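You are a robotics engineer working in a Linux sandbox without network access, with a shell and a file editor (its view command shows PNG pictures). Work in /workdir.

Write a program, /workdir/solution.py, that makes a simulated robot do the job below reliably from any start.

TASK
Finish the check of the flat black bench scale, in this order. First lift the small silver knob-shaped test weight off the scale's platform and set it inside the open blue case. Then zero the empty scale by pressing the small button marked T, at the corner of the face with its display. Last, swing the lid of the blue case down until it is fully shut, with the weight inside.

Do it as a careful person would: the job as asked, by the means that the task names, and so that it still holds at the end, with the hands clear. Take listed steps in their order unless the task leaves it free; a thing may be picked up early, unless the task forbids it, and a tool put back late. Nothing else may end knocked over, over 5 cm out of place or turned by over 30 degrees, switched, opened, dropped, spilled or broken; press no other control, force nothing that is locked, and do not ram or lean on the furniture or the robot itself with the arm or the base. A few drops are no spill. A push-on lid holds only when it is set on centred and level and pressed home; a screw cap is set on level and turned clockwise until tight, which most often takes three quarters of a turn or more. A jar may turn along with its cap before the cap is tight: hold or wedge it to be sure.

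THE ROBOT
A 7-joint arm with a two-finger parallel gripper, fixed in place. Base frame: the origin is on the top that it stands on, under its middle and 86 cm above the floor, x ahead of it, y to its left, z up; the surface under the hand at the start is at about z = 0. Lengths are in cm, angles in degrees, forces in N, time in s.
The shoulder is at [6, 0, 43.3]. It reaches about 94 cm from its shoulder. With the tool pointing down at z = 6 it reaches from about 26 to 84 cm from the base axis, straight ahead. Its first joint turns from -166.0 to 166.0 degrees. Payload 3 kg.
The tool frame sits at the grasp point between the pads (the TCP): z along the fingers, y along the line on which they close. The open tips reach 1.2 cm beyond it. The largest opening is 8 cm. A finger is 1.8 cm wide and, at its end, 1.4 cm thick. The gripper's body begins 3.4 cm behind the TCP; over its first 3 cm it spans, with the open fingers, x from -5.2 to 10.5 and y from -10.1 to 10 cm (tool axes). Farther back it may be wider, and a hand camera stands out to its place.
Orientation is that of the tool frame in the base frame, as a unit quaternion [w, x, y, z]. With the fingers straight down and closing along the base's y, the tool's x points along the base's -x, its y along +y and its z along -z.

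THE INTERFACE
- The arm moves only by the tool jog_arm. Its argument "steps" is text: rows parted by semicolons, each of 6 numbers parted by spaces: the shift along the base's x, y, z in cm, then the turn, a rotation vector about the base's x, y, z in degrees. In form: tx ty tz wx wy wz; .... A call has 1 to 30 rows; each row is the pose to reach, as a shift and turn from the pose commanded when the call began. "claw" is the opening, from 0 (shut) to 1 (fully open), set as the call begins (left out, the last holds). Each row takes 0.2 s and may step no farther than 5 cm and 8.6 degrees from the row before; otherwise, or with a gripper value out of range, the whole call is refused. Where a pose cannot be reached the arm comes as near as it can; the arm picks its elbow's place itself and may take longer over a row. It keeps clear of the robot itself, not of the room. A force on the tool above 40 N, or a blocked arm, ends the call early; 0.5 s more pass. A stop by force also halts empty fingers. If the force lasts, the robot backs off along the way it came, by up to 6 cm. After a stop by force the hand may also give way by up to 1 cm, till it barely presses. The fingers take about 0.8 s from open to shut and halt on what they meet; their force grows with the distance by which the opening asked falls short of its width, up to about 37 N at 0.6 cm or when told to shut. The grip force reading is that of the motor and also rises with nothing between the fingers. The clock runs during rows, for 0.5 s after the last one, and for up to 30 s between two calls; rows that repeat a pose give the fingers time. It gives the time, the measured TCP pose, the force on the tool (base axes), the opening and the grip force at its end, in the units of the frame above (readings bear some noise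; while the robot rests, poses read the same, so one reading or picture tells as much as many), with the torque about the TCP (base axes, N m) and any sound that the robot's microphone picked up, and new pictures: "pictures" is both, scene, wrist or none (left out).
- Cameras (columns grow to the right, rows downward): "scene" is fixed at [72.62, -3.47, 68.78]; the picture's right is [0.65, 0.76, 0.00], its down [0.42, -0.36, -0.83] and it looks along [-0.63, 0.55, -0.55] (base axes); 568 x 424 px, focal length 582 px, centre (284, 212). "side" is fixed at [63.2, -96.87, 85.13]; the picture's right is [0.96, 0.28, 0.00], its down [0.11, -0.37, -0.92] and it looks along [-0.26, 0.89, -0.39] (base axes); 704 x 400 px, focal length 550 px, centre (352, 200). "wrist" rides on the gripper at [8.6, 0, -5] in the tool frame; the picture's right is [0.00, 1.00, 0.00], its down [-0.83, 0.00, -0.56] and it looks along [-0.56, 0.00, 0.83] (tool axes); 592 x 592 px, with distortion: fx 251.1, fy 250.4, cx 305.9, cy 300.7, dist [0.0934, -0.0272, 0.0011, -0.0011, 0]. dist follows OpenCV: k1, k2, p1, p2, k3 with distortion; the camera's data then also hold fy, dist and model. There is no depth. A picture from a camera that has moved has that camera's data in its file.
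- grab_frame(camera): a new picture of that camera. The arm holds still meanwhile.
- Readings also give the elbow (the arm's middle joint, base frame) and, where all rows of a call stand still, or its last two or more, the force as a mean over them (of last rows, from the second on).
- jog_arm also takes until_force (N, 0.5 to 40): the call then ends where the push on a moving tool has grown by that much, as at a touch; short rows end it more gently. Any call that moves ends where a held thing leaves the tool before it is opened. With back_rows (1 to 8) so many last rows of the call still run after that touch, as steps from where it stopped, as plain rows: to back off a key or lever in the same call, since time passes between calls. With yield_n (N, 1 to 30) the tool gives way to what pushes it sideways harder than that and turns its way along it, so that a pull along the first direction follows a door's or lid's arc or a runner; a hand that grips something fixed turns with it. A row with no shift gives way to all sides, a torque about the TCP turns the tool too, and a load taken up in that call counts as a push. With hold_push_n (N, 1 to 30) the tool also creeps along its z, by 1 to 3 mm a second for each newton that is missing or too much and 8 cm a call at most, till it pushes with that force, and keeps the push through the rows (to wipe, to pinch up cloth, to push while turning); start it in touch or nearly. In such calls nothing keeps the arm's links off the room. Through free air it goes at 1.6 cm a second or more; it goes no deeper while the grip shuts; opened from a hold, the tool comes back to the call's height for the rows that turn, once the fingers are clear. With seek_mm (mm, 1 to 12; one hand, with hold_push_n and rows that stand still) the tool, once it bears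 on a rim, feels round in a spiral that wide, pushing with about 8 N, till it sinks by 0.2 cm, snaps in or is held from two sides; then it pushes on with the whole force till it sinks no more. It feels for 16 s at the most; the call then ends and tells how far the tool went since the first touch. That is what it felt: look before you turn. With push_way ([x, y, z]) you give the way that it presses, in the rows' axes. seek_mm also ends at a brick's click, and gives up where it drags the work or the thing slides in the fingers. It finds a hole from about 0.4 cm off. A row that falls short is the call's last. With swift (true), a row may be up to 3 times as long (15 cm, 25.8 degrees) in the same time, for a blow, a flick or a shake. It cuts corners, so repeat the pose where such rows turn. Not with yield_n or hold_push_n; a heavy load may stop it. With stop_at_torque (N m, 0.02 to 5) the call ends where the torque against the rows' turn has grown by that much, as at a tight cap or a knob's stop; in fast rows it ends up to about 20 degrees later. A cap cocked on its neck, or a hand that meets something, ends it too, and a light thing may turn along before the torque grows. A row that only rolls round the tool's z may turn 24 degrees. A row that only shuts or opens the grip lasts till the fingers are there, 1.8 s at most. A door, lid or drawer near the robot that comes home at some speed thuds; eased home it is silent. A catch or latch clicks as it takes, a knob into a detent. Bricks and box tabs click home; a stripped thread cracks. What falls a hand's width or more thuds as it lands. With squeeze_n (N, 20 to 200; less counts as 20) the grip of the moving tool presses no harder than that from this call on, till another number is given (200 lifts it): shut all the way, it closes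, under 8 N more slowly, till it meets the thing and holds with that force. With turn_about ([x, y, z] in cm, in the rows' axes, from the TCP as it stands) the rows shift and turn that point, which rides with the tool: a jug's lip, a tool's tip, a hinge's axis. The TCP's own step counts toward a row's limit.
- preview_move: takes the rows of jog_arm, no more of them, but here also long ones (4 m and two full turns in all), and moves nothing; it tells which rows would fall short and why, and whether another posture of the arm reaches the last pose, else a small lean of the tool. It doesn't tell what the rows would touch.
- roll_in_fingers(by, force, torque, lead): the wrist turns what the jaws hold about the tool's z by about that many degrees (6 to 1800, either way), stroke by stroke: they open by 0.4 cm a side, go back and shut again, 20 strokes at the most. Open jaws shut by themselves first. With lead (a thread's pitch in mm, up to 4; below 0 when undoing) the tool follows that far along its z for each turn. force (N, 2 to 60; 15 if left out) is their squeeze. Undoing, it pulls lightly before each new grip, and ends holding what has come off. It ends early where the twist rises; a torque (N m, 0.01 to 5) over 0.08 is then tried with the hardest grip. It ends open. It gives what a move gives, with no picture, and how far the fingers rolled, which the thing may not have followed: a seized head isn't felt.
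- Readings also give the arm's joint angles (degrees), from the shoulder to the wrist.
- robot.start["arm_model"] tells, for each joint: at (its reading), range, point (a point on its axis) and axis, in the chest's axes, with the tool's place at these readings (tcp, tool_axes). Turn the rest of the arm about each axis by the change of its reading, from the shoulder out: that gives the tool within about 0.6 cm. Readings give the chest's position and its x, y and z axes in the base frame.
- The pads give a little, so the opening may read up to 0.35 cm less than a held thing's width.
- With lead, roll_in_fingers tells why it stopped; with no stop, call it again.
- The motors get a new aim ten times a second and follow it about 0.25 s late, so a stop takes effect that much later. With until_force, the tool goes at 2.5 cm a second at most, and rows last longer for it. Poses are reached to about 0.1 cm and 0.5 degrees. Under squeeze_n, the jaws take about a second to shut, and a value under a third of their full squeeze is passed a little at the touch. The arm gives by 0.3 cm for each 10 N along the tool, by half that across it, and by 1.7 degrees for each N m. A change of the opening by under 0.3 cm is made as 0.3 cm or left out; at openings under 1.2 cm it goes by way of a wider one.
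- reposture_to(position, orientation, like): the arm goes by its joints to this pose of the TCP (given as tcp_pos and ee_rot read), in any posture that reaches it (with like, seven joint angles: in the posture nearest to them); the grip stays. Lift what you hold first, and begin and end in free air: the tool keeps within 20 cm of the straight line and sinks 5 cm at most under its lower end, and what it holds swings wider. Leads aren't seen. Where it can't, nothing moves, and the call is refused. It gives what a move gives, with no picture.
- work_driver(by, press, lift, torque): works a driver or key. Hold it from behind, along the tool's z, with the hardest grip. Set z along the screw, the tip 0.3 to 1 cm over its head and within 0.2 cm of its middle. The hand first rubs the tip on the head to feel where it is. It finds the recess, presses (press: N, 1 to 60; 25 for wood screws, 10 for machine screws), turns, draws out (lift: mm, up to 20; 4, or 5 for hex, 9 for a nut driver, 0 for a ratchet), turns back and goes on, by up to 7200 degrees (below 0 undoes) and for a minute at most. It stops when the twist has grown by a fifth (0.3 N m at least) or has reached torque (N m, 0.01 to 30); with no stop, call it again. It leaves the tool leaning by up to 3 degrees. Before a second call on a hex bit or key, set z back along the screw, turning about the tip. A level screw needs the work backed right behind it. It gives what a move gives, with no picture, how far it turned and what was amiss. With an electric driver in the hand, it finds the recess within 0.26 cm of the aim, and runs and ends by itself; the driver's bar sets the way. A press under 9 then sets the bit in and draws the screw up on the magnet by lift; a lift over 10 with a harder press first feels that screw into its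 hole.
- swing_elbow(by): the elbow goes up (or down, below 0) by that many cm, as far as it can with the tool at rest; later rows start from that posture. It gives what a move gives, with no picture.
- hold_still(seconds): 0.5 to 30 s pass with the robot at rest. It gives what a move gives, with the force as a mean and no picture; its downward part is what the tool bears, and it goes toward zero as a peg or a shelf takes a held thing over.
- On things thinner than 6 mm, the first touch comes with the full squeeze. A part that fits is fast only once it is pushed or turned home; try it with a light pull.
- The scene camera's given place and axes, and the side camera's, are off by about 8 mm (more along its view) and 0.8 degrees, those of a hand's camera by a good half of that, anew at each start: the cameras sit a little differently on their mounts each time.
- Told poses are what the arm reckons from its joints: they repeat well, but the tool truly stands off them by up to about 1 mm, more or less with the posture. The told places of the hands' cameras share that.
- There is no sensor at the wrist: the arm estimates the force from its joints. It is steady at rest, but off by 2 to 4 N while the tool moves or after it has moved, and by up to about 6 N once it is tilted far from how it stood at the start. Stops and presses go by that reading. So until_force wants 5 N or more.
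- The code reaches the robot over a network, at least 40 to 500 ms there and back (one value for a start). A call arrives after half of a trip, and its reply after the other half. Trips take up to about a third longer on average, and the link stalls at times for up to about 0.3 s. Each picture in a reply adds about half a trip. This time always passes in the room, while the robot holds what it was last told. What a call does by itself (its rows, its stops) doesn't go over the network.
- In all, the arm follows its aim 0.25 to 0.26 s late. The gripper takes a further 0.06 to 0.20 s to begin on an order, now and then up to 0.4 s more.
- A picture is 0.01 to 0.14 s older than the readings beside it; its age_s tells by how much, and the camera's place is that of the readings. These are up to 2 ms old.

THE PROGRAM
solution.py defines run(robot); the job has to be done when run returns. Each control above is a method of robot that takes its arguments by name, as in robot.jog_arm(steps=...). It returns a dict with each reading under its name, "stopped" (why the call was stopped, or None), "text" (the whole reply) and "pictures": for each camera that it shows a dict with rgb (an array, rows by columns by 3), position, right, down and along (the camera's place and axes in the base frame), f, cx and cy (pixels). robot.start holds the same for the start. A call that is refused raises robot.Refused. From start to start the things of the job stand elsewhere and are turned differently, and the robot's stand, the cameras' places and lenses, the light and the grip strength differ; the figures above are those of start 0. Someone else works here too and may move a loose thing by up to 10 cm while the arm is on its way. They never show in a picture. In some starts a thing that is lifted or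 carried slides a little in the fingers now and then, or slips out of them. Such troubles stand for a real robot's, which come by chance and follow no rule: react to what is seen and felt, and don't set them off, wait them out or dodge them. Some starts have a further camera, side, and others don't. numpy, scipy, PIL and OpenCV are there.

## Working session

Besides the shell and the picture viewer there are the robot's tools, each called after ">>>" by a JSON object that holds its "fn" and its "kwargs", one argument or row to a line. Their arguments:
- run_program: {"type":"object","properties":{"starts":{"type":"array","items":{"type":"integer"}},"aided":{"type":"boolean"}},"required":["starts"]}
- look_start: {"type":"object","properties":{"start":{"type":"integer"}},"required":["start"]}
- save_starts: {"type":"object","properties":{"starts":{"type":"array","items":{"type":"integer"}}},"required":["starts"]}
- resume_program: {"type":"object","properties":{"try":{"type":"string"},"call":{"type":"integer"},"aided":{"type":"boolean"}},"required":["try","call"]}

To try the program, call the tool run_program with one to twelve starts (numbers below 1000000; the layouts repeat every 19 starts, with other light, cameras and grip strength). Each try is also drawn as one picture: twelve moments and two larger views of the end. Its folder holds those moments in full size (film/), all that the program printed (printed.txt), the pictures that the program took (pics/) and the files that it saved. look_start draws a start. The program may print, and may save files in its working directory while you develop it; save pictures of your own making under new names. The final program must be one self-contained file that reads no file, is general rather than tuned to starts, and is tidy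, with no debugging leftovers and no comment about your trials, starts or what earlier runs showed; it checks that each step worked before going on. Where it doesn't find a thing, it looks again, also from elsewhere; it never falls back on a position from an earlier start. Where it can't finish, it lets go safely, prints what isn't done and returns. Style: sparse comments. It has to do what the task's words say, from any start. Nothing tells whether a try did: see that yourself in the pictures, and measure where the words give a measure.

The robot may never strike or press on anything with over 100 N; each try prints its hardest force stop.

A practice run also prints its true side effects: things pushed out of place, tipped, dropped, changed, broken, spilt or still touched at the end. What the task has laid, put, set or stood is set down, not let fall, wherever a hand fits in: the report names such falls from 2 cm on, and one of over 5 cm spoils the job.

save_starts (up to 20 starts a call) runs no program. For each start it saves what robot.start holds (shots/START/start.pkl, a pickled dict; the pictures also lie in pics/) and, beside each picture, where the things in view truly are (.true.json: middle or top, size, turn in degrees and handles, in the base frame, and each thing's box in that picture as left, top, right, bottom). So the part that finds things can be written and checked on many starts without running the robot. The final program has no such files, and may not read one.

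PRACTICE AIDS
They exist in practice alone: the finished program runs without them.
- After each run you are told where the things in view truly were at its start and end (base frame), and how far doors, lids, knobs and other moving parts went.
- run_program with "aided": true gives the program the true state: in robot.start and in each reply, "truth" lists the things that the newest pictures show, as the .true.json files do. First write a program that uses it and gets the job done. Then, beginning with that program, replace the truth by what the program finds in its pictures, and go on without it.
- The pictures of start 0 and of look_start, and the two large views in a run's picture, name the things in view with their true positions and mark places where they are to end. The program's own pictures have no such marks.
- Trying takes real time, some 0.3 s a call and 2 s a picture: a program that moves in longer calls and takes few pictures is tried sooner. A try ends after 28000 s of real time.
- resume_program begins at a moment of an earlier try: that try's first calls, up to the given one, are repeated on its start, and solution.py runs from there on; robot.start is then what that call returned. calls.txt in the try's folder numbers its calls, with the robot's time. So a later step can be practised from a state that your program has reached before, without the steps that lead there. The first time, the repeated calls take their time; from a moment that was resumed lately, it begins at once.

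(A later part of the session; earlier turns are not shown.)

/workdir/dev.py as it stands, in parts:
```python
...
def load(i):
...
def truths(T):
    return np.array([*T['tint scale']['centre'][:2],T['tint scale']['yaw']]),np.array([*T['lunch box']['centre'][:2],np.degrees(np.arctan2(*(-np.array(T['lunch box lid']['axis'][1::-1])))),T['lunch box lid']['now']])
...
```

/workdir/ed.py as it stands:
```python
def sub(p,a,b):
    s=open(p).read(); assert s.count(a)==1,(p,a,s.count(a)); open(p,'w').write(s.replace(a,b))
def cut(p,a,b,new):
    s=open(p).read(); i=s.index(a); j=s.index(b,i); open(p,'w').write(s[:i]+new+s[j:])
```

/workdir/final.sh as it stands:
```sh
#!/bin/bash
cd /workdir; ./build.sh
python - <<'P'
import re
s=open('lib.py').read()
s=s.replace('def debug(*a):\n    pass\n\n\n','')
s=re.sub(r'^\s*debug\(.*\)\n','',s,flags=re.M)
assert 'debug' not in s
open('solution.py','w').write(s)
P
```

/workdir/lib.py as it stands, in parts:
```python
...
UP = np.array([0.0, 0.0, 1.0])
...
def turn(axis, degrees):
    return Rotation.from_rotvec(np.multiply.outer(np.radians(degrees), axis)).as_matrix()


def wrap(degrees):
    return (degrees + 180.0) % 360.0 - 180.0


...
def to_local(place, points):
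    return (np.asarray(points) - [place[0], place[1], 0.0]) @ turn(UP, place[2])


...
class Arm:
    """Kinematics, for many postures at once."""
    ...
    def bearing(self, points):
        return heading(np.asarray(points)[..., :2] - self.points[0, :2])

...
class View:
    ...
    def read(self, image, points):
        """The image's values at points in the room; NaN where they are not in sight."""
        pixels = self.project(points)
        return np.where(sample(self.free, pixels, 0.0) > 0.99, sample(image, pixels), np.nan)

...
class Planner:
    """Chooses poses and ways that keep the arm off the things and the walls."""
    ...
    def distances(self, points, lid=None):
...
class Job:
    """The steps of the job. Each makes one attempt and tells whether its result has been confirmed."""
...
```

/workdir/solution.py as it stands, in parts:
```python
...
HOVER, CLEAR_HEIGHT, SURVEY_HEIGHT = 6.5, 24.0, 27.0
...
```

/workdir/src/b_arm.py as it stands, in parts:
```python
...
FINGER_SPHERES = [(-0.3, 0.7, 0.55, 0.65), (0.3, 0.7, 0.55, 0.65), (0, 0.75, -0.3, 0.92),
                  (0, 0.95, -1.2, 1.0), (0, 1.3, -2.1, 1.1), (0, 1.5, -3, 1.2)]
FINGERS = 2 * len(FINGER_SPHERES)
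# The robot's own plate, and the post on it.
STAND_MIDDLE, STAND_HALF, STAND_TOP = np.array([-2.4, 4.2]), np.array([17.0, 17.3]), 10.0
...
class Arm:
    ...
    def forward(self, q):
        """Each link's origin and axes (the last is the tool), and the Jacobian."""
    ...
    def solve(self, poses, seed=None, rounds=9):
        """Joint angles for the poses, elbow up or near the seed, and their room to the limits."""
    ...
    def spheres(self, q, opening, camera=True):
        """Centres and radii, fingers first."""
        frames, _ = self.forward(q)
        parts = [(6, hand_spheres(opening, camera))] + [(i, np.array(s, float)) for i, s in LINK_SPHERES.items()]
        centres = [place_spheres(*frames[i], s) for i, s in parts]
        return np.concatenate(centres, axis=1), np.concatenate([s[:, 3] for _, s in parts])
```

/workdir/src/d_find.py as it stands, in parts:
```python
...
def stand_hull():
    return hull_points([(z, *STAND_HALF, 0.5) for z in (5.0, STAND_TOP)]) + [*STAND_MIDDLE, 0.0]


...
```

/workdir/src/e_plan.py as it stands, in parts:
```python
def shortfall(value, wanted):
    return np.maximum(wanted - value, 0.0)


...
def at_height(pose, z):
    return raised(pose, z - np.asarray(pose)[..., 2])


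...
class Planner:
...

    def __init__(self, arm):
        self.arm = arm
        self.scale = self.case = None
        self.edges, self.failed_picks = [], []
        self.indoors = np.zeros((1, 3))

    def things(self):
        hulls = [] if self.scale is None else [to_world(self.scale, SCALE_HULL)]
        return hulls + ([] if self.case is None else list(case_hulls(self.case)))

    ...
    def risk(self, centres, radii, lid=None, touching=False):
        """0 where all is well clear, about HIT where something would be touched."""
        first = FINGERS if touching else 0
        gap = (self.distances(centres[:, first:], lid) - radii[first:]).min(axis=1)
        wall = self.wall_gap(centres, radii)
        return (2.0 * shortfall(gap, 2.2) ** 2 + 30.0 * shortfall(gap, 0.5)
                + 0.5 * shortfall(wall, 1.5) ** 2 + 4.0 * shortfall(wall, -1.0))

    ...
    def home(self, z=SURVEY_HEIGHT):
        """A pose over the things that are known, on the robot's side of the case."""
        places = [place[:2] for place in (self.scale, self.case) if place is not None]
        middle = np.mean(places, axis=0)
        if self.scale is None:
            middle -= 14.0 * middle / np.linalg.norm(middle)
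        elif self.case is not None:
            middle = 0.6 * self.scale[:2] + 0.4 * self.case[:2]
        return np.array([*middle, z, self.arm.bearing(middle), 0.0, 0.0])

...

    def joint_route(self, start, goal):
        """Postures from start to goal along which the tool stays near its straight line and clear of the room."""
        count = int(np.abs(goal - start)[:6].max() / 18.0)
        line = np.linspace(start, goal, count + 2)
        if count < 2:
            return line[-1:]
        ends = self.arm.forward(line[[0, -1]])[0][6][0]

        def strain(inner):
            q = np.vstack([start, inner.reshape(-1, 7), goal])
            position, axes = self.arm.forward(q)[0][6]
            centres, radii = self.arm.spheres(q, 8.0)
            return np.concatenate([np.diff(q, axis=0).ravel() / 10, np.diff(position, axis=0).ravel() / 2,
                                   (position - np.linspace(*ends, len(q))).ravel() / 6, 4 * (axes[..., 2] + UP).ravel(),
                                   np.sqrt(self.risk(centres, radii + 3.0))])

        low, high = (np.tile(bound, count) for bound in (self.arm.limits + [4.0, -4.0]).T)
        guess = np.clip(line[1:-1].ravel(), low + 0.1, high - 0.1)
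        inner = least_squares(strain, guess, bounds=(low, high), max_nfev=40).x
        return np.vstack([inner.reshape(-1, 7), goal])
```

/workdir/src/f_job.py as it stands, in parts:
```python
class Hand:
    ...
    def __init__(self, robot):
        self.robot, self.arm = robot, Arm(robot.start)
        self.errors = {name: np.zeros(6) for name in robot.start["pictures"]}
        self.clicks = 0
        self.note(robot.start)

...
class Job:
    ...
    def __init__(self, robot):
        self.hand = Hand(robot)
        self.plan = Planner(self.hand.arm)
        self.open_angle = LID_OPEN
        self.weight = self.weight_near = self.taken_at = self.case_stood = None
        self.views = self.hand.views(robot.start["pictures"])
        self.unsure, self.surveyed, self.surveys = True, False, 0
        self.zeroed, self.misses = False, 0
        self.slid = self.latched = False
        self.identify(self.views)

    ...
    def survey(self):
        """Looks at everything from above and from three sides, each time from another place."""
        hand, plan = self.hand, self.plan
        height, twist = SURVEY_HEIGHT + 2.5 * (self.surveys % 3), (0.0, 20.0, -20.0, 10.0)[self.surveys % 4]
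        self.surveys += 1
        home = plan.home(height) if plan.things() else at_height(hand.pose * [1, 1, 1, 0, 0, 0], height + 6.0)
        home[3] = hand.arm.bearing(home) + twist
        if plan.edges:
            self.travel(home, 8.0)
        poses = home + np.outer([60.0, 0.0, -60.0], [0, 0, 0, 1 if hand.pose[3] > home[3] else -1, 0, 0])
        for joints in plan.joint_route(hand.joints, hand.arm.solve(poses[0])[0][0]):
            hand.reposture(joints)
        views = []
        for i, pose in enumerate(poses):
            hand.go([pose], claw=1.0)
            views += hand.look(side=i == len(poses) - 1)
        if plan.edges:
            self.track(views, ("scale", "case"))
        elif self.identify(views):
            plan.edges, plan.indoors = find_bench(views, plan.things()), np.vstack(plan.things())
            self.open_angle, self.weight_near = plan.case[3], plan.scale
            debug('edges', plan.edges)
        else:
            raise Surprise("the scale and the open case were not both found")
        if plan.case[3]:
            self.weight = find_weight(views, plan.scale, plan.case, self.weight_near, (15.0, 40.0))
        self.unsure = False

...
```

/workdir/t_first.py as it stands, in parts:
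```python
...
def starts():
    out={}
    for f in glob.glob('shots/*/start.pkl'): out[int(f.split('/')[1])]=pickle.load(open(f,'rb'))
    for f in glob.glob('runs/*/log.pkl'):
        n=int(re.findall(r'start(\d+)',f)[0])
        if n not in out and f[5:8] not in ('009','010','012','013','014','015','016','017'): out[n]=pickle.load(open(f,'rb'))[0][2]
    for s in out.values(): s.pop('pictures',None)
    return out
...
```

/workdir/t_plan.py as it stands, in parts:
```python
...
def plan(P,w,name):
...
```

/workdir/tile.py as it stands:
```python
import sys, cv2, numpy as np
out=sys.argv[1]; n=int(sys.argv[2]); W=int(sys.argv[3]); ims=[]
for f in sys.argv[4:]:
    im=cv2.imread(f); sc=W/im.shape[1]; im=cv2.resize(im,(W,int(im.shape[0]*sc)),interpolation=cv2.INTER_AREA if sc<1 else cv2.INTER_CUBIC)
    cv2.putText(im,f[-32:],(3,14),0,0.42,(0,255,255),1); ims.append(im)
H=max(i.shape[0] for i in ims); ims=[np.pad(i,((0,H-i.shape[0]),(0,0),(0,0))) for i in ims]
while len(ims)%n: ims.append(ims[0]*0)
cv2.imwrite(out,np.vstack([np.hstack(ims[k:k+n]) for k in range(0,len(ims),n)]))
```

```bash
cd /workdir && python - <<'E'
from ed import *
P='src/e_plan.py'; J='src/f_job.py'
s=open(P).read(); i=s.index('    def joint_route(')
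s=s[:i]+'''    def joint_route(self, start, goal, cameras):
        """Postures from start to goal along which the tool stays near its straight line and clear of the things.

        A wall may stand right by the arm, so it keeps within the outline of all that is known to be indoors.
        """
        count = int((np.abs(goal - start) / ([18.0] * 6 + [36.0])).max()) + 1
        line = np.linspace(start, goal, count + 2)
        ends = self.arm.forward(line[[0, -1]])[0][6][0]
        compass = turn(UP, np.arange(0.0, 360.0, 4.0))[..., 0].T
        indoors = np.vstack([*self.things(), stand_hull(), cameras, ends[1] + HAND_REACH * compass.T])
        thirds = np.array([np.interp(np.arange(1, 3 * count + 3) / 3, range(count + 2), one) for one in np.eye(count + 2)])

        def outline(centres, radii):
            return (centres @ compass + radii[:, None]).max(axis=1)

        def strain(inner):
            q = np.vstack([start, inner.reshape(-1, 7), goal])
            position, axes = self.arm.forward(q)[0][6]
            centres, radii = self.arm.spheres(thirds.T @ q, 8.0)
            room = (limits - outline(centres, radii)).min(axis=1)
            return np.concatenate([np.diff(q, axis=0).ravel() / 10, np.diff(position, axis=0).ravel() / 2,
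                                   (position - np.linspace(*ends, len(q))).ravel() / 6, 4 * (axes[..., 2] + UP).ravel(),
                                   np.sqrt(self.risk(centres, radii + 3.0) / 3), 8 * shortfall(room, 0.0),
                                   0.5 * shortfall(room, 3.0)])

        limits = np.vstack([outline(*self.arm.spheres(line[[0, -1]], 8.0)), indoors @ compass]).max(axis=0)
        low, high = (np.tile(bound, count) for bound in (self.arm.limits + [4.0, -4.0]).T)
        guess = np.clip(line[1:-1].ravel(), low + 0.1, high - 0.1)
        inner = least_squares(strain, guess, bounds=(low, high), max_nfev=40).x
        return np.vstack([inner.reshape(-1, 7), goal])
'''
open(P,'w').write(s)
sub('src/b_arm.py','FINGERS = 2 * len(FINGER_SPHERES)\n','FINGERS, HAND_REACH = 2 * len(FINGER_SPHERES), 11.0\n')
sub(J,'''        for joints in plan.joint_route(hand.joints, hand.arm.solve(poses[0])[0][0]):
''','''        for joints in plan.joint_route(hand.joints, hand.arm.solve(poses[0])[0][0], self.cameras):
''')
sub(J,'''        self.unsure, self.surveyed, self.surveys = True, False, 0
''','''        self.cameras = [view.origin for view in self.views]
        self.unsure, self.surveyed, self.surveys = True, False, 0
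''')
E
./build.sh; ls shots | sort -n | tr '\n' ' '
```

```text
0 1 2 3 4 5 6 7 8 9 10 11 12 13 14 15 16 17 18 
```

>>> {"fn": "save_starts", "kwargs": {
  "starts": [1000,1001,1002,1003,1004,1005,1006,1007,1008,1009,1010,1011,1012,1013,1014,1015,1016,1017,1018,1019]
}}

```text
shots/1000: start.pkl, pics/000_scene.true.json, pics/000_wrist.true.json, pics/000_side.true.json
shots/1001: start.pkl, pics/000_scene.true.json, pics/000_wrist.true.json, pics/000_side.true.json
shots/1002: start.pkl, pics/000_scene.true.json, pics/000_wrist.true.json, pics/000_side.true.json
shots/1003: start.pkl, pics/000_scene.true.json, pics/000_wrist.true.json, pics/000_side.true.json
shots/1004: start.pkl, pics/000_scene.true.json, pics/000_wrist.true.json, pics/000_side.true.json
shots/1005: start.pkl, pics/000_scene.true.json, pics/000_wrist.true.json, pics/000_side.true.json
shots/1006: start.pkl, pics/000_scene.true.json, pics/000_wrist.true.json, pics/000_side.true.json
shots/1007: start.pkl, pics/000_scene.true.json, pics/000_wrist.true.json, pics/000_side.true.json
shots/1008: start.pkl, pics/000_scene.true.json, pics/000_wrist.true.json, pics/000_side.true.json
shots/1009: start.pkl, pics/000_scene.true.json, pics/000_wrist.true.json, pics/000_side.true.json
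shots/1010: start.pkl, pics/000_scene.true.json, pics/000_wrist.true.json, pics/000_side.true.json
shots/1011: start.pkl, pics/000_scene.true.json, pics/000_wrist.true.json, pics/000_side.true.json
shots/1012: start.pkl, pics/000_scene.true.json, pics/000_wrist.true.json, pics/000_side.true.json
shots/1013: start.pkl, pics/000_scene.true.json, pics/000_wrist.true.json, pics/000_side.true.json
shots/1014: start.pkl, pics/000_scene.true.json, pics/000_wrist.true.json, pics/000_side.true.json
shots/1015: start.pkl, pics/000_scene.true.json, pics/000_wrist.true.json, pics/000_side.true.json
shots/1016: start.pkl, pics/000_scene.true.json, pics/000_wrist.true.json, pics/000_side.true.json
shots/1017: start.pkl, pics/000_scene.true.json, pics/000_wrist.true.json, pics/000_side.true.json
shots/1018: start.pkl, pics/000_scene.true.json, pics/000_wrist.true.json, pics/000_side.true.json
shots/1019: start.pkl, pics/000_scene.true.json, pics/000_wrist.true.json, pics/000_side.true.json
```

```bash
cd /workdir && export OMP_NUM_THREADS=1 OPENBLAS_NUM_THREADS=1 && cat > t_route0.py <<'E'
from dev import *; import lib as L, sys, time, t_first
S=t_first.starts(); part=int(sys.argv[1]); rows=[]
CAM={i:[np.array(load(i)[0]['pictures']['scene']['position'])] for i in range(19)}
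def gaps(P,ts,Q):
    D=np.vstack([np.linspace(a,b,12) for a,b in zip(Q[:-1],Q[1:])]); c,r=P.arm.spheres(D,8.0); l=L.to_local(ts,c)
    w=(np.minimum(40.7-l[...,0],27.3-l[...,1])-r).min(axis=1)
    return w[0].round(1),w.min().round(1),(P.distances(c)-r).min().round(1),P.arm.forward(D)[0][6][0][:,2].min().round(1)
for n,s in sorted(S.items())[part::2]:
    ts,tc=truths(load(n%19)[1]); arm=L.Arm(s); P=L.Planner(arm); P.scale,P.case=ts,tc; q=np.array(s['joint angles'])
    home=P.home(); yaw=arm.bearing(s['tcp_pos'])-q[6]; yaw+=L.wrap(0-yaw); home[3]+=60 if yaw>home[3] else -60
    t=time.time(); Q=P.joint_route(q,arm.solve(home)[0][0],CAM[n%19]); g=gaps(P,ts,np.vstack([q,Q]))
    print(g[1],'start',n,'wall0',g[0],'things',g[2],'z',g[3],'n',len(Q),'t %.1f'%(time.time()-t),'straight',gaps(P,ts,np.vstack([q,Q[-1]]))[1],flush=True)
E
(python t_route0.py 0 > v/r0.txt & python t_route0.py 1 > v/r1.txt; wait); cat v/r0.txt v/r1.txt > v/r.txt; wc -l v/r.txt; sort -n v/r.txt | head -12; echo; sort -k7 -n v/r.txt | head -3; sort -k9 -n v/r.txt | head -3; sort -k13 -n v/r.txt | tail -3
```

```text
104 v/r.txt
0.7 start 133 wall0 0.7 things -3.1 z 27.0 n 4 t 0.6 straight 0.7
0.8 start 45 wall0 0.8 things 11.7 z 27.0 n 4 t 0.1 straight 0.8
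0.9 start 112 wall0 0.9 things 8.6 z 27.0 n 3 t 0.1 straight 0.9
0.9 start 127 wall0 0.9 things 1.2 z 24.0 n 8 t 1.2 straight 0.1
0.9 start 48 wall0 0.9 things -2.4 z 27.0 n 3 t 0.3 straight 0.9
1.7 start 103 wall0 1.7 things 8.0 z 27.0 n 3 t 0.1 straight 1.7
1.7 start 83 wall0 1.7 things 10.5 z 27.0 n 3 t 0.2 straight 1.7
1.9 start 7 wall0 1.9 things -0.7 z 27.0 n 4 t 0.4 straight 1.9
2.1 start 39 wall0 2.1 things 4.6 z 27.0 n 4 t 0.1 straight 2.1
2.7 start 60 wall0 2.7 things -3.2 z 27.0 n 3 t 0.3 straight 2.7
2.9 start 1 wall0 3.2 things 4.9 z 19.9 n 8 t 1.5 straight -4.4
3.0 start 42 wall0 3.0 things 8.2 z 27.0 n 3 t 0.1 straight 3.0

2.7 start 60 wall0 2.7 things -3.2 z 27.0 n 3 t 0.3 straight 2.7
0.7 start 133 wall0 0.7 things -3.1 z 27.0 n 4 t 0.6 straight 0.7
0.9 start 48 wall0 0.9 things -2.4 z 27.0 n 3 t 0.3 straight 0.9
2.9 start 1 wall0 3.2 things 4.9 z 19.9 n 8 t 1.5 straight -4.4
0.9 start 127 wall0 0.9 things 1.2 z 24.0 n 8 t 1.2 straight 0.1
0.7 start 133 wall0 0.7 things -3.1 z 27.0 n 4 t 0.6 straight 0.7
8.6 start 38 wall0 8.6 things -2.3 z 27.0 n 4 t 1.0 straight 8.4
0.9 start 127 wall0 0.9 things 1.2 z 24.0 n 8 t 1.2 straight 0.1
2.9 start 1 wall0 3.2 things 4.9 z 19.9 n 8 t 1.5 straight -4.4
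```

```bash
cd /workdir && export OMP_NUM_THREADS=1 OPENBLAS_NUM_THREADS=1 && cat > t_r2.py <<'E'
from dev import *; import lib as L, sys, time
S=pickle.load(open('v/starts.pkl','rb'))
for n in (60,133,48,38,7,127):
    s=S[n]; ts,tc=truths(load(n%19)[1]); arm=L.Arm(s); P=L.Planner(arm); P.scale,P.case=ts,tc; q=np.array(s['joint angles'])
    home=P.home(); yaw=arm.bearing(s['tcp_pos'])-q[6]; yaw+=L.wrap(0-yaw); home[3]+=60 if yaw>home[3] else -60
    Q=np.vstack([q,P.joint_route(q,arm.solve(home)[0][0],[np.array([72,-3,60])])])
    D=np.vstack([np.linspace(a,b,4,endpoint=False) for a,b in zip(Q[:-1],Q[1:])]); c,r=arm.spheres(D,8.0); g=P.distances(c)-r
    i,j=np.unravel_index(g.argmin(),g.shape); print(n,g.min(axis=1).round(1)[:12],'sphere',j,'of',len(r),c[i,j],r[j])
E
python t_r2.py; grep -c . v/r.txt; awk '$7<0' v/r.txt | wc -l; python tile.py v/t.png 2 700 shots/7/pics/000_side.png runs/022_start133/pics/000_side.png
```

```text
60 [-3.2  1.5  5.6  9.8 11.1 10.8 10.6 10.5 10.4 10.5 10.7  9.3] sphere 65 of 72 [-12.18  19.68  67.78] 4.0
133 [-3.1  1.1  5.   8.9  9.1  9.2  9.2  9.3  9.4  9.4  9.5  9.6] sphere 65 of 72 [-11.94  19.64  64.16] 4.0
48 [-2.4  1.9  6.6 11.  11.5 11.4 11.3 11.2 11.1 10.9 10.8 10.7] sphere 65 of 72 [-10.5   17.79  65.12] 4.0
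38 [-2.3  2.   6.4 10.2 10.  10.1 10.1 10.1 10.1 10.1 10.2 10.3] sphere 65 of 72 [-11.16  19.94  63.01] 4.0
7 [-0.7  2.3  5.7  6.2  7.2  7.5  7.8  8.3  8.8  9.5 10.3 11.2] sphere 58 of 72 [-11.19   9.3   67.43] 6.0
127 [ 1.2  2.9  4.7  6.5  8.4  9.1  9.9 10.4 11.  11.4 11.9 12.5] sphere 33 of 72 [-13.22  22.18  41.88] 1.0
104
14
```

View /workdir/v/t.png

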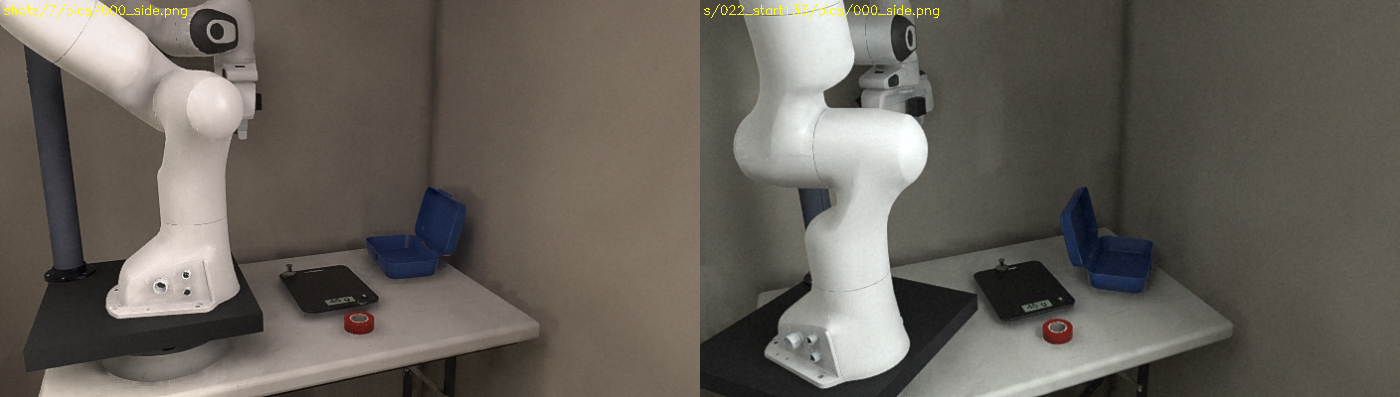

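```bash
cd /workdir && export OMP_NUM_THREADS=1 OPENBLAS_NUM_THREADS=1 && cat > t_id3.py <<'E'
from dev import *; import lib as L, sys, types
for n in map(int,sys.argv[1:]):
    s,_=load(n); ts,tc=truths(load(n%19)[1]); out=[]
    for side in (1,0):
        if not side: s['pictures'].pop('side',None)
        j=L.Job(types.SimpleNamespace(start=s)); P=j.plan
        out.append(['-' if a is None else '%.1f/%.0f'%(np.linalg.norm(a[:2]-b[:2]),abs(L.wrap(a[2]-b[2]))) for a,b in ((P.scale,ts),(P.case,tc))])
    p=s['pictures']['scene']; o,a=np.array(p['position']),np.array(p['along']); pt=o+a*(30-o[2])/a[2]; l=L.to_local(ts,pt)
    print(n,*out,'aim',pt[:2].round(),'wall %.0f'%min(40.7-l[0],27.3-l[1]),'r %.0f'%np.hypot(*pt[:2]),flush=True)
E
(python t_id3.py $(seq 1000 1009) > v/i0.txt & python t_id3.py $(seq 1010 1019) > v/i1.txt; wait); cat v/i0.txt v/i1.txt
```

```text
1000 ['0.5/0', '0.2/0'] ['0.4/0', '0.2/0'] aim [20. 41.] wall 30 r 46
1001 ['0.5/0', '0.2/0'] ['0.5/0', '0.2/0'] aim [28. 26.] wall 37 r 38
1002 ['1.1/0', '1.3/1'] ['1.4/0', '1.4/1'] aim [30. 47.] wall 26 r 55
1003 ['0.5/0', '0.5/0'] ['0.4/0', '0.4/0'] aim [32. 32.] wall 35 r 45
1004 ['1.5/0', '1.2/0'] ['2.1/0', '1.8/1'] aim [26. 26.] wall 40 r 37
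1005 ['0.9/0', '0.4/0'] ['0.3/0', '0.4/1'] aim [36. 18.] wall 42 r 40
1006 ['0.9/0', '0.8/0'] ['0.8/0', '0.7/0'] aim [19. 29.] wall 33 r 35
1007 ['0.9/0', '1.0/0'] ['0.9/0', '1.0/0'] aim [25. 36.] wall 36 r 44
1008 ['0.2/0', '0.1/0'] ['0.4/0', '0.3/1'] aim [31. 36.] wall 32 r 48
1009 ['0.6/0', '0.8/0'] ['0.5/0', '0.6/0'] aim [22. 30.] wall 34 r 38
1010 ['0.7/0', '0.5/0'] ['0.7/0', '0.5/1'] aim [31. 36.] wall 33 r 47
1011 ['1.8/1', '1.6/0'] ['1.3/0', '1.1/0'] aim [31. 35.] wall 34 r 46
1012 ['0.7/0', '0.6/0'] ['0.8/0', '0.8/0'] aim [22. 24.] wall 38 r 33
1013 ['0.5/0', '0.3/0'] ['0.4/0', '0.2/1'] aim [27. 21.] wall 46 r 34
1014 ['0.2/0', '0.1/0'] ['0.2/0', '0.1/0'] aim [40. 10.] wall 30 r 41
1015 ['0.2/0', '0.2/0'] ['0.1/0', '0.1/0'] aim [21. 38.] wall 28 r 43
1016 ['0.7/1', '0.6/0'] ['0.6/1', '0.5/0'] aim [46. 31.] wall 25 r 56
1017 ['0.6/0', '0.2/0'] ['0.7/0', '0.3/0'] aim [28. 24.] wall 43 r 37
1018 ['0.5/0', '0.4/0'] ['0.5/0', '0.4/0'] aim [26. 25.] wall 44 r 36
1019 ['0.8/0', '0.6/0'] ['0.8/0', '0.6/0'] aim [30. 36.] wall 33 r 47
```

```bash
cd /workdir && python - <<'E'
from ed import *
P='src/e_plan.py'; J='src/f_job.py'
cut(P,'''        """A pose over the things that are known''','''        return np.array([*middle, z''','''        """A pose between scale and case, or over the lookout until both are known."""
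        known = self.scale is not None and self.case is not None
        middle = 0.6 * self.scale[:2] + 0.4 * self.case[:2] if known else self.lookout[:2]
''')
sub(P,'''    def __init__(self, arm):
        self.arm = arm
''','''    def __init__(self, arm, pictures):
        self.arm = arm
        self.cameras = [picture["position"] for picture in pictures.values()]
        origin, along = (np.array(pictures["scene"][key]) for key in ("position", "along"))
        self.lookout = origin + along * (SURVEY_HEIGHT - origin[2]) / along[2]
''')
sub(P,'def joint_route(self, start, goal, cameras):','def joint_route(self, start, goal):')
sub(P,'stand_hull(), cameras, ends','stand_hull(), self.cameras, ends')
sub(P,'''        thirds = np.array([np.interp(np.arange(1, 3 * count + 3) / 3, range(count + 2), one) for one in np.eye(count + 2)])
''','''        thirds = [np.interp(np.arange(1, 3 * count + 3) / 3, range(count + 2), one) for one in np.eye(count + 2)]
''')
sub(P,'thirds.T @ q','np.transpose(thirds) @ q')
sub(J,'''        self.cameras = [view.origin for view in self.views]
''','')
sub(J,'[0][0], self.cameras):','[0][0]):')
sub(J,'Planner(self.hand.arm)','Planner(self.hand.arm, robot.start["pictures"])')
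sub(J,'''        home = plan.home(height) if plan.things() else at_height(hand.pose * [1, 1, 1, 0, 0, 0], height + 6.0)
        home[3] = hand.arm.bearing(home) + twist
''','''        home = plan.home(height) + [0.0, 0.0, 0.0, twist, 0.0, 0.0]
''')
E
sed -i 's/L.Planner(arm)/L.Planner(arm,s["pictures"])/' t_plan.py; ./final.sh; grep -nE '.{121,}' solution.py; ./build.sh; export OMP_NUM_THREADS=1; python t_plan.py 6 13
```

```text
6 pick p8 [gap 5.3 wall 19.1 room 27] place [ 0.  -1.3] 144 [gap 1.4 wall 5.1 room 42] 4 carry 59 z8 [gap 1.3 wall 3.8 room 25] 
     press p0 [gap 2.2 wall 25.7 room 32] hook 0.0 0 [ 0. -0.] [gap 1.9 wall 19.1 room 34] [gap 2.8 wall 7.6 room 42] 0 t2
   slide [-0.  -4.   3.8] [gap 2.8 wall 3.7 room 49] [gap 2.8 wall 3.2 room 50]
13 pick p0 [gap 5.7 wall 8.6 room 29] place [0. 0.] -24 [gap 2.0 wall 4.9 room 44] 1 carry 28 z8 [gap 2.7 wall 3.8 room 28] 
     press p0 [gap 4.7 wall 24.8 room 22] hook 7.5 0 [-14. -31.] [gap 1.9 wall 1.4 room 24] [gap 2.7 wall 9.8 room 58] 5 t2
```

>>> {"fn": "run_program", "kwargs": {
  "starts": [127,120,1]
}}

```text
start 127: the program ran to its end; ended at 181 s after 75 calls; force stops 0; side effects: none; picture: runs/024_start127/film.png
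truly, at the start (base frame, cm): cabinet knob middle [10.2, 41.1, 3.2], turned 88.0 degrees; lunch box top [24.4, 60.5, 0.4], turned -51.0 degrees; tint scale tare button middle [25.4, 30.9, 1.9], slid to -0.0 (shut 0.0, open 0.2); lunch box lid middle [33.1, 67.5, 11.0], turned to 105.0 degrees (shut 0.0, open 105.0); tint scale middle [15.4, 33.1, 0.9], turned 45.0 degrees
truly, at the end (base frame, cm): tint scale tare button middle [25.4, 30.9, 1.9], slid to -0.0 (shut 0.0, open 0.2); lunch box lid middle [23.3, 60.2, 6.7], turned to -0.0 degrees (shut 0.0, open 105.0); tint scale middle [15.4, 33.1, 0.9], turned 45.0 degrees; lunch box middle [23.5, 60.3, 2.2], turned -58.0 degrees; electrical tape roll middle [28.3, 21.2, 1.0], turned -135.0 degrees
truly, parts that move: tint scale tare button slides from 0 (shut) to 2 (open) mm: -0 at the start, -0 to 1.7 on the way, -0 at the end; lunch box lid turns from 0 (shut) to 105 (open) degrees: 105 at the start, -0 to 105 on the way, -0 at the end

start 120: the program ran to its end; ended at 159 s after 66 calls; force stops 0; side effects: none; picture: runs/024_start120/film.png
truly, at the start (base frame, cm): cabinet knob middle [14.4, 36.5, 3.2], turned 53.0 degrees; lunch box top [39.4, 53.1, 0.4], turned 135.0 degrees; tint scale tare button middle [25.4, 38.0, 1.9], slid to -0.0 (shut 0.0, open 0.2); lunch box lid middle [31.5, 45.2, 11.0], turned to 105.0 degrees (shut 0.0, open 105.0); tint scale middle [15.4, 40.2, 0.9], turned 45.0 degrees
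truly, at the end (base frame, cm): tint scale tare button middle [25.4, 38.0, 1.9], slid to -0.0 (shut 0.0, open 0.2); lunch box lid middle [39.6, 53.3, 6.7], turned to -0.0 degrees (shut 0.0, open 105.0); tint scale middle [15.4, 40.2, 0.9], turned 45.0 degrees; lunch box middle [39.4, 53.1, 2.2], turned 135.0 degrees; electrical tape roll middle [28.3, 28.3, 1.0], turned -135.0 degrees
truly, parts that move: tint scale tare button slides from 0 (shut) to 2 (open) mm: -0 at the start, -0 to 1.6 on the way, -0 at the end; lunch box lid turns from 0 (shut) to 105 (open) degrees: 105 at the start, -0 to 105 on the way, -0 at the end

start 1: the program ran to its end; ended at 150 s after 75 calls; force stops 0; side effects: none; picture: runs/024_start1/film.png
truly, at the start (base frame, cm): cabinet knob middle [9.6, 37.3, 3.2], turned 162.0 degrees; lunch box top [31.0, 52.9, 0.4], turned -48.0 degrees; tint scale tare button middle [28.9, 34.5, 1.9], slid to -0.0 (shut 0.0, open 0.2); lunch box lid middle [39.3, 60.4, 11.0], turned to 105.0 degrees (shut 0.0, open 105.0)
truly, at the end (base frame, cm): lunch box top [30.8, 52.4, 0.4], turned -49.0 degrees; tint scale tare button middle [28.9, 34.5, 1.9], slid to -0.0 (shut 0.0, open 0.2); lunch box lid middle [30.6, 52.2, 6.7], turned to -0.0 degrees (shut 0.0, open 105.0); tint scale middle [19.0, 36.6, 0.9], turned 45.0 degrees; lunch box middle [30.8, 52.4, 2.2], turned -49.0 degrees; electrical tape roll middle [31.8, 24.7, 1.0], turned -135.0 degrees
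truly, parts that move: tint scale tare button slides from 0 (shut) to 2 (open) mm: -0 at the start, -0 to 1.6 on the way, -0 at the end; lunch box lid turns from 0 (shut) to 105 (open) degrees: 105 at the start, -0 to 105 on the way, -0 at the end
```

```bash
cd /workdir && python rep.py runs/023_* | cut -c1-330; grep -h -E 'reposture' runs/023_start127/debug.txt | cut -c1-130
```

```text
Traceback (most recent call last):
  File "/workdir/rep.py", line 4, in <module>
    L=open(d+'/debug.txt').read().splitlines(); print('==',d)
      ~~~~^^^^^^^^^^^^^^^^
FileNotFoundError: [Errno 2] No such file or directory: 'runs/023_*/debug.txt'
grep: runs/023_start127/debug.txt: No such file or directory
```

>>> {"fn": "run_program", "kwargs": {
  "starts": [140,141,142,143,144,145,146,147,148,149,150,151]
}}

```text
start 140: the program ran to its end; ended at 150 s after 69 calls; force stops 0; side effects: none; picture: runs/025_start140/film.png
truly, at the start (base frame, cm): cabinet knob middle [28.0, 20.7, 3.2], turned 35.0 degrees; lunch box top [57.7, 23.1, 0.4], turned -97.0 degrees; tint scale tare button middle [39.8, 3.9, 1.9], slid to -0.0 (shut 0.0, open 0.2); lunch box lid middle [68.8, 21.7, 11.0], turned to 105.0 degrees (shut 0.0, open 105.0); tint scale middle [34.3, 12.5, 0.9], turned 0.0 degrees; lunch box middle [57.7, 23.1, 2.2], turned -97.0 degrees; electrical tape roll middle [35.0, -5.0, 1.0], turned 180.0 degrees
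truly, at the end (base frame, cm): tint scale tare button middle [39.8, 3.9, 1.9], slid to -0.0 (shut 0.0, open 0.2); lunch box lid middle [56.6, 23.5, 6.7], turned to -0.0 degrees (shut 0.0, open 105.0); tint scale middle [34.3, 12.5, 0.9], turned 0.0 degrees; lunch box middle [56.9, 23.5, 2.2], turned -100.0 degrees; electrical tape roll middle [35.0, -5.0, 1.0], turned 180.0 degrees
truly, parts that move: tint scale tare button slides from 0 (shut) to 2 (open) mm: -0 at the start, -0 to 1.6 on the way, -0 at the end; lunch box lid turns from 0 (shut) to 105 (open) degrees: 105 at the start, -0 to 105 on the way, -0 at the end

start 141: the program ran to its end; ended at 129 s after 60 calls; force stops 0; side effects: none; picture: runs/025_start141/film.png
truly, at the start (base frame, cm): cabinet knob middle [25.8, 35.1, 3.2], turned 149.0 degrees; lunch box top [34.2, 54.7, 0.4], turned 6.0 degrees; tint scale tare button middle [28.9, 34.5, 1.9], slid to -0.0 (shut 0.0, open 0.2); lunch box lid middle [33.0, 65.9, 11.0], turned to 105.0 degrees (shut 0.0, open 105.0); tint scale middle [19.0, 36.7, 0.9], turned 45.0 degrees; electrical tape roll middle [31.8, 24.8, 1.0], turned -135.0 degrees; lunch box middle [34.2, 54.7, 2.2], turned 6.0 degrees
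truly, at the end (base frame, cm): tint scale tare button middle [28.9, 34.5, 1.9], slid to -0.0 (shut 0.0, open 0.2); lunch box lid middle [34.3, 54.5, 6.7], turned to -0.0 degrees (shut 0.0, open 105.0); tint scale middle [19.0, 36.7, 0.9], turned 45.0 degrees; lunch box middle [34.2, 54.8, 2.2], turned 6.0 degrees; electrical tape roll middle [31.8, 24.8, 1.0], turned -135.0 degrees
truly, parts that move: tint scale tare button slides from 0 (shut) to 2 (open) mm: -0 at the start, -0 to 1.9 on the way, -0 at the end; lunch box lid turns from 0 (shut) to 105 (open) degrees: 105 at the start, -0 to 105 on the way, -0 at the end

start 142: the program ran to its end; ended at 150 s after 70 calls; force stops 0; side effects: none; picture: runs/025_start142/film.png
truly, at the start (base frame, cm): cabinet knob middle [8.6, 37.3, 3.2], turned -66.0 degrees; lunch box top [43.7, 48.4, 0.4], turned -40.0 degrees; tint scale tare button middle [25.4, 38.0, 1.9], slid to -0.0 (shut 0.0, open 0.2); lunch box lid middle [50.8, 57.0, 11.0], turned to 105.0 degrees (shut 0.0, open 105.0); lunch box middle [43.7, 48.4, 2.2], turned -40.0 degrees; electrical tape roll middle [28.3, 28.3, 1.0], turned -135.0 degrees
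truly, at the end (base frame, cm): tint scale tare button middle [25.4, 38.0, 1.9], slid to -0.0 (shut 0.0, open 0.2); lunch box lid middle [43.1, 47.7, 6.7], turned to -0.0 degrees (shut 0.0, open 105.0); tint scale middle [15.4, 40.2, 0.9], turned 45.0 degrees; electrical tape roll middle [28.3, 28.3, 1.0], turned -135.0 degrees; lunch box middle [43.3, 47.9, 2.2], turned -40.0 degrees
truly, parts that move: tint scale tare button slides from 0 (shut) to 2 (open) mm: -0 at the start, -0 to 1.6 on the way, -0 at the end; lunch box lid turns from 0 (shut) to 105 (open) degrees: 105 at the start, -0 to 105 on the way, -0 at the end

start 143: the program ran to its end; ended at 139 s after 59 calls; force stops 0; side effects: none; picture: runs/025_start143/film.png
truly, at the start (base frame, cm): cabinet knob middle [16.7, 44.6, 3.2], turned -9.0 degrees; lunch box top [37.5, 47.5, 0.4], turned -66.0 degrees; tint scale tare button middle [28.9, 34.5, 1.9], slid to -0.0 (shut 0.0, open 0.2); lunch box lid middle [47.8, 52.0, 11.0], turned to 105.0 degrees (shut 0.0, open 105.0); lunch box middle [37.5, 47.5, 2.2], turned -66.0 degrees; tint scale middle [19.0, 36.7, 0.9], turned 45.0 degrees; electrical tape roll middle [31.8, 24.8, 1.0], turned -135.0 degrees
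truly, at the end (base frame, cm): tint scale tare button middle [28.9, 34.5, 1.9], slid to -0.0 (shut 0.0, open 0.2); lunch box lid middle [37.3, 47.4, 6.7], turned to -0.0 degrees (shut 0.0, open 105.0); tint scale middle [19.0, 36.7, 0.9], turned 45.0 degrees; lunch box middle [37.5, 47.5, 2.2], turned -66.0 degrees; electrical tape roll middle [31.8, 24.8, 1.0], turned -135.0 degrees
truly, parts that move: tint scale tare button slides from 0 (shut) to 2 (open) mm: -0 at the start, -0 to 1.6 on the way, -0 at the end; lunch box lid turns from 0 (shut) to 105 (open) degrees: 105 at the start, -0 to 105 on the way, -0 at the end

start 144: the program ran to its end; ended at 156 s after 67 calls; force stops 0; side effects: none; picture: runs/025_start144/film.png
truly, at the start (base frame, cm): cabinet knob middle [11.4, 40.0, 3.2], turned -28.0 degrees; lunch box top [46.0, 43.2, 0.4], turned 146.0 degrees; tint scale tare button middle [25.4, 38.0, 1.9], slid to -0.0 (shut 0.0, open 0.2); lunch box lid middle [39.7, 34.0, 11.0], turned to 105.0 degrees (shut 0.0, open 105.0); electrical tape roll middle [28.3, 28.3, 1.0], turned -135.0 degrees; lunch box middle [46.0, 43.2, 2.2], turned 146.0 degrees
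truly, at the end (base frame, cm): tint scale tare button middle [25.4, 38.0, 1.9], slid to -0.0 (shut 0.0, open 0.2); lunch box lid middle [46.2, 43.5, 6.7], turned to -0.0 degrees (shut 0.0, open 105.0); tint scale middle [15.4, 40.2, 0.9], turned 45.0 degrees; electrical tape roll middle [28.3, 28.3, 1.0], turned -135.0 degrees; lunch box middle [46.1, 43.2, 2.2], turned 146.0 degrees
truly, parts that move: tint scale tare button slides from 0 (shut) to 2 (open) mm: -0 at the start, -0 to 1.6 on the way, -0 at the end; lunch box lid turns from 0 (shut) to 105 (open) degrees: 105 at the start, -0 to 105 on the way, -0 at the end

start 145: the program ran to its end; ended at 138 s after 62 calls; force stops 0; side effects: none; picture: runs/025_start145/film.png
truly, at the start (base frame, cm): cabinet knob middle [20.9, 39.1, 3.2], turned -146.0 degrees; tint scale tare button middle [25.4, 38.0, 1.9], slid to -0.0 (shut 0.0, open 0.2); lunch box lid middle [37.3, 58.3, 11.0], turned to 105.0 degrees (shut 0.0, open 105.0); electrical tape roll middle [28.3, 28.3, 1.0], turned -135.0 degrees
truly, at the end (base frame, cm): tint scale tare button middle [25.4, 38.0, 1.9], slid to -0.0 (shut 0.0, open 0.2); lunch box lid middle [26.5, 61.9, 6.7], turned to -0.0 degrees (shut 0.0, open 105.0); tint scale middle [15.4, 40.2, 0.9], turned 45.0 degrees; lunch box middle [26.7, 61.8, 2.2], turned -108.0 degrees; electrical tape roll middle [28.3, 28.3, 1.0], turned -135.0 degrees
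truly, parts that move: tint scale tare button slides from 0 (shut) to 2 (open) mm: -0 at the start, -0 to 1.6 on the way, -0 at the end; lunch box lid turns from 0 (shut) to 105 (open) degrees: 105 at the start, -0 to 105 on the way, -0 at the end

start 146: the program ran to its end; ended at 160 s after 71 calls; force stops 0; side effects: none; picture: runs/025_start146/film.png
truly, at the start (base frame, cm): cabinet knob middle [10.2, 41.1, 3.2], turned 88.0 degrees; lunch box top [24.4, 60.5, 0.4], turned -51.0 degrees; tint scale tare button middle [25.4, 30.9, 1.9], slid to -0.0 (shut 0.0, open 0.2); lunch box lid middle [33.1, 67.5, 11.0], turned to 105.0 degrees (shut 0.0, open 105.0); electrical tape roll middle [28.3, 21.2, 1.0], turned -135.0 degrees
truly, at the end (base frame, cm): tint scale tare button middle [25.4, 30.9, 1.9], slid to -0.0 (shut 0.0, open 0.2); lunch box lid middle [23.6, 59.9, 6.7], turned to -0.0 degrees (shut 0.0, open 105.0); tint scale middle [15.4, 33.1, 0.9], turned 45.0 degrees; lunch box middle [23.9, 60.0, 2.2], turned -52.0 degrees; electrical tape roll middle [28.3, 21.2, 1.0], turned -135.0 degrees
truly, parts that move: tint scale tare button slides from 0 (shut) to 2 (open) mm: -0 at the start, -0 to 1.6 on the way, -0 at the end; lunch box lid turns from 0 (shut) to 105 (open) degrees: 105 at the start, -0 to 105 on the way, -0 at the end

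start 147: the program ran to its end; ended at 164 s after 66 calls; force stops 0; side effects: none; picture: runs/025_start147/film.png
truly, at the start (base frame, cm): cabinet knob middle [21.1, 40.9, 3.2], turned 41.0 degrees; lunch box top [31.9, 62.2, 0.4], turned 116.0 degrees; tint scale tare button middle [25.4, 38.0, 1.9], slid to -0.0 (shut 0.0, open 0.2); lunch box lid middle [21.9, 57.2, 11.0], turned to 105.0 degrees (shut 0.0, open 105.0); electrical tape roll middle [28.3, 28.3, 1.0], turned -135.0 degrees; tint scale middle [15.4, 40.2, 0.9], turned 45.0 degrees
truly, at the end (base frame, cm): lunch box top [31.9, 62.2, 0.4], turned 116.0 degrees; tint scale tare button middle [25.4, 38.0, 1.9], slid to -0.0 (shut 0.0, open 0.2); lunch box lid middle [32.1, 62.3, 6.7], turned to -0.0 degrees (shut 0.0, open 105.0); tint scale middle [15.4, 40.2, 0.9], turned 45.0 degrees; lunch box middle [31.9, 62.2, 2.2], turned 116.0 degrees; electrical tape roll middle [28.3, 28.3, 1.0], turned -135.0 degrees
truly, parts that move: tint scale tare button slides from 0 (shut) to 2 (open) mm: -0 at the start, -0 to 1.5 on the way, -0 at the end; lunch box lid turns from 0 (shut) to 105 (open) degrees: 105 at the start, -0 to 105 on the way, -0 at the end

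start 148: the program ran to its end; ended at 130 s after 61 calls; force stops 0; side effects: none; picture: runs/025_start148/film.png
truly, at the start (base frame, cm): cabinet knob middle [19.5, 37.8, 3.2], turned -131.0 degrees; lunch box top [39.9, 52.6, 0.4], turned 26.0 degrees; tint scale tare button middle [25.4, 38.0, 1.9], slid to -0.0 (shut 0.0, open 0.2); lunch box lid middle [35.0, 62.7, 11.0], turned to 105.0 degrees (shut 0.0, open 105.0); electrical tape roll middle [28.3, 28.3, 1.0], turned -135.0 degrees; lunch box middle [39.9, 52.6, 2.2], turned 26.0 degrees; tint scale middle [15.4, 40.2, 0.9], turned 45.0 degrees
truly, at the end (base frame, cm): tint scale tare button middle [25.4, 38.0, 1.9], slid to -0.0 (shut 0.0, open 0.2); lunch box lid middle [40.0, 52.4, 6.7], turned to -0.0 degrees (shut 0.0, open 105.0); tint scale middle [15.4, 40.2, 0.9], turned 45.0 degrees; lunch box middle [39.9, 52.6, 2.2], turned 26.0 degrees; electrical tape roll middle [28.3, 28.3, 1.0], turned -135.0 degrees
truly, parts that move: tint scale tare button slides from 0 (shut) to 2 (open) mm: -0 at the start, -0 to 1.6 on the way, -0 at the end; lunch box lid turns from 0 (shut) to 105 (open) degrees: 105 at the start, -0 to 105 on the way, -0 at the end

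start 149: the program ran to its end; ended at 162 s after 67 calls; force stops 0; side effects: none; picture: runs/025_start149/film.png
truly, at the start (base frame, cm): cabinet knob middle [21.7, 42.1, 3.2], turned -53.0 degrees; lunch box top [45.3, 47.0, 0.4], turned 136.0 degrees; tint scale tare button middle [28.9, 34.5, 1.9], slid to -0.0 (shut 0.0, open 0.2); lunch box lid middle [37.6, 39.0, 11.0], turned to 105.0 degrees (shut 0.0, open 105.0); electrical tape roll middle [31.8, 24.8, 1.0], turned -135.0 degrees
truly, at the end (base frame, cm): tint scale tare button middle [28.9, 34.5, 1.9], slid to -0.0 (shut 0.0, open 0.2); lunch box lid middle [45.5, 47.3, 6.7], turned to -0.0 degrees (shut 0.0, open 105.0); tint scale middle [19.0, 36.7, 0.9], turned 45.0 degrees; electrical tape roll middle [31.8, 24.8, 1.0], turned -135.0 degrees; lunch box middle [45.4, 47.1, 2.2], turned 136.0 degrees
truly, parts that move: tint scale tare button slides from 0 (shut) to 2 (open) mm: -0 at the start, -0 to 1.7 on the way, -0 at the end; lunch box lid turns from 0 (shut) to 105 (open) degrees: 105 at the start, -0 to 105 on the way, -0 at the end

start 150: the program ran to its end; ended at 137 s after 62 calls; force stops 0; side effects: none; picture: runs/025_start150/film.png
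truly, at the start (base frame, cm): cabinet knob middle [20.9, 29.9, 3.2], turned 172.0 degrees; lunch box top [47.9, 42.5, 0.4], turned 23.0 degrees; tint scale tare button middle [28.9, 34.5, 1.9], slid to -0.0 (shut 0.0, open 0.2); lunch box lid middle [43.5, 52.8, 11.0], turned to 105.0 degrees (shut 0.0, open 105.0); electrical tape roll middle [31.8, 24.8, 1.0], turned -135.0 degrees
truly, at the end (base frame, cm): tint scale tare button middle [28.9, 34.5, 1.9], slid to -0.0 (shut 0.0, open 0.2); lunch box lid middle [48.0, 42.3, 6.7], turned to -0.0 degrees (shut 0.0, open 105.0); tint scale middle [19.0, 36.7, 0.9], turned 45.0 degrees; electrical tape roll middle [31.8, 24.8, 1.0], turned -135.0 degrees; lunch box middle [47.9, 42.5, 2.2], turned 23.0 degrees
truly, parts that move: tint scale tare button slides from 0 (shut) to 2 (open) mm: -0 at the start, -0 to 1.7 on the way, -0 at the end; lunch box lid turns from 0 (shut) to 105 (open) degrees: 105 at the start, -0 to 105 on the way, -0 at the end

start 151: the program ran to its end; ended at 162 s after 68 calls; force stops 0; side effects: none; picture: runs/025_start151/film.png
truly, at the start (base frame, cm): cabinet knob middle [18.5, 35.6, 3.2], turned 147.0 degrees; lunch box top [24.5, 60.7, 0.4], turned 152.0 degrees; tint scale tare button middle [25.4, 30.9, 1.9], slid to -0.0 (shut 0.0, open 0.2); lunch box lid middle [19.3, 50.9, 11.0], turned to 105.0 degrees (shut 0.0, open 105.0); tint scale middle [15.4, 33.1, 0.9], turned 45.0 degrees
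truly, at the end (base frame, cm): tint scale tare button middle [25.4, 30.9, 1.9], slid to -0.0 (shut 0.0, open 0.2); lunch box lid middle [24.7, 61.0, 6.7], turned to -0.0 degrees (shut 0.0, open 105.0); tint scale middle [15.4, 33.1, 0.9], turned 45.0 degrees; lunch box middle [24.6, 60.8, 2.2], turned 152.0 degrees; electrical tape roll middle [28.3, 21.2, 1.0], turned -135.0 degrees
truly, parts that move: tint scale tare button slides from 0 (shut) to 2 (open) mm: -0 at the start, -0 to 1.5 on the way, -0 at the end; lunch box lid turns from 0 (shut) to 105 (open) degrees: 105 at the start, -0 to 105 on the way, -0 at the end
```

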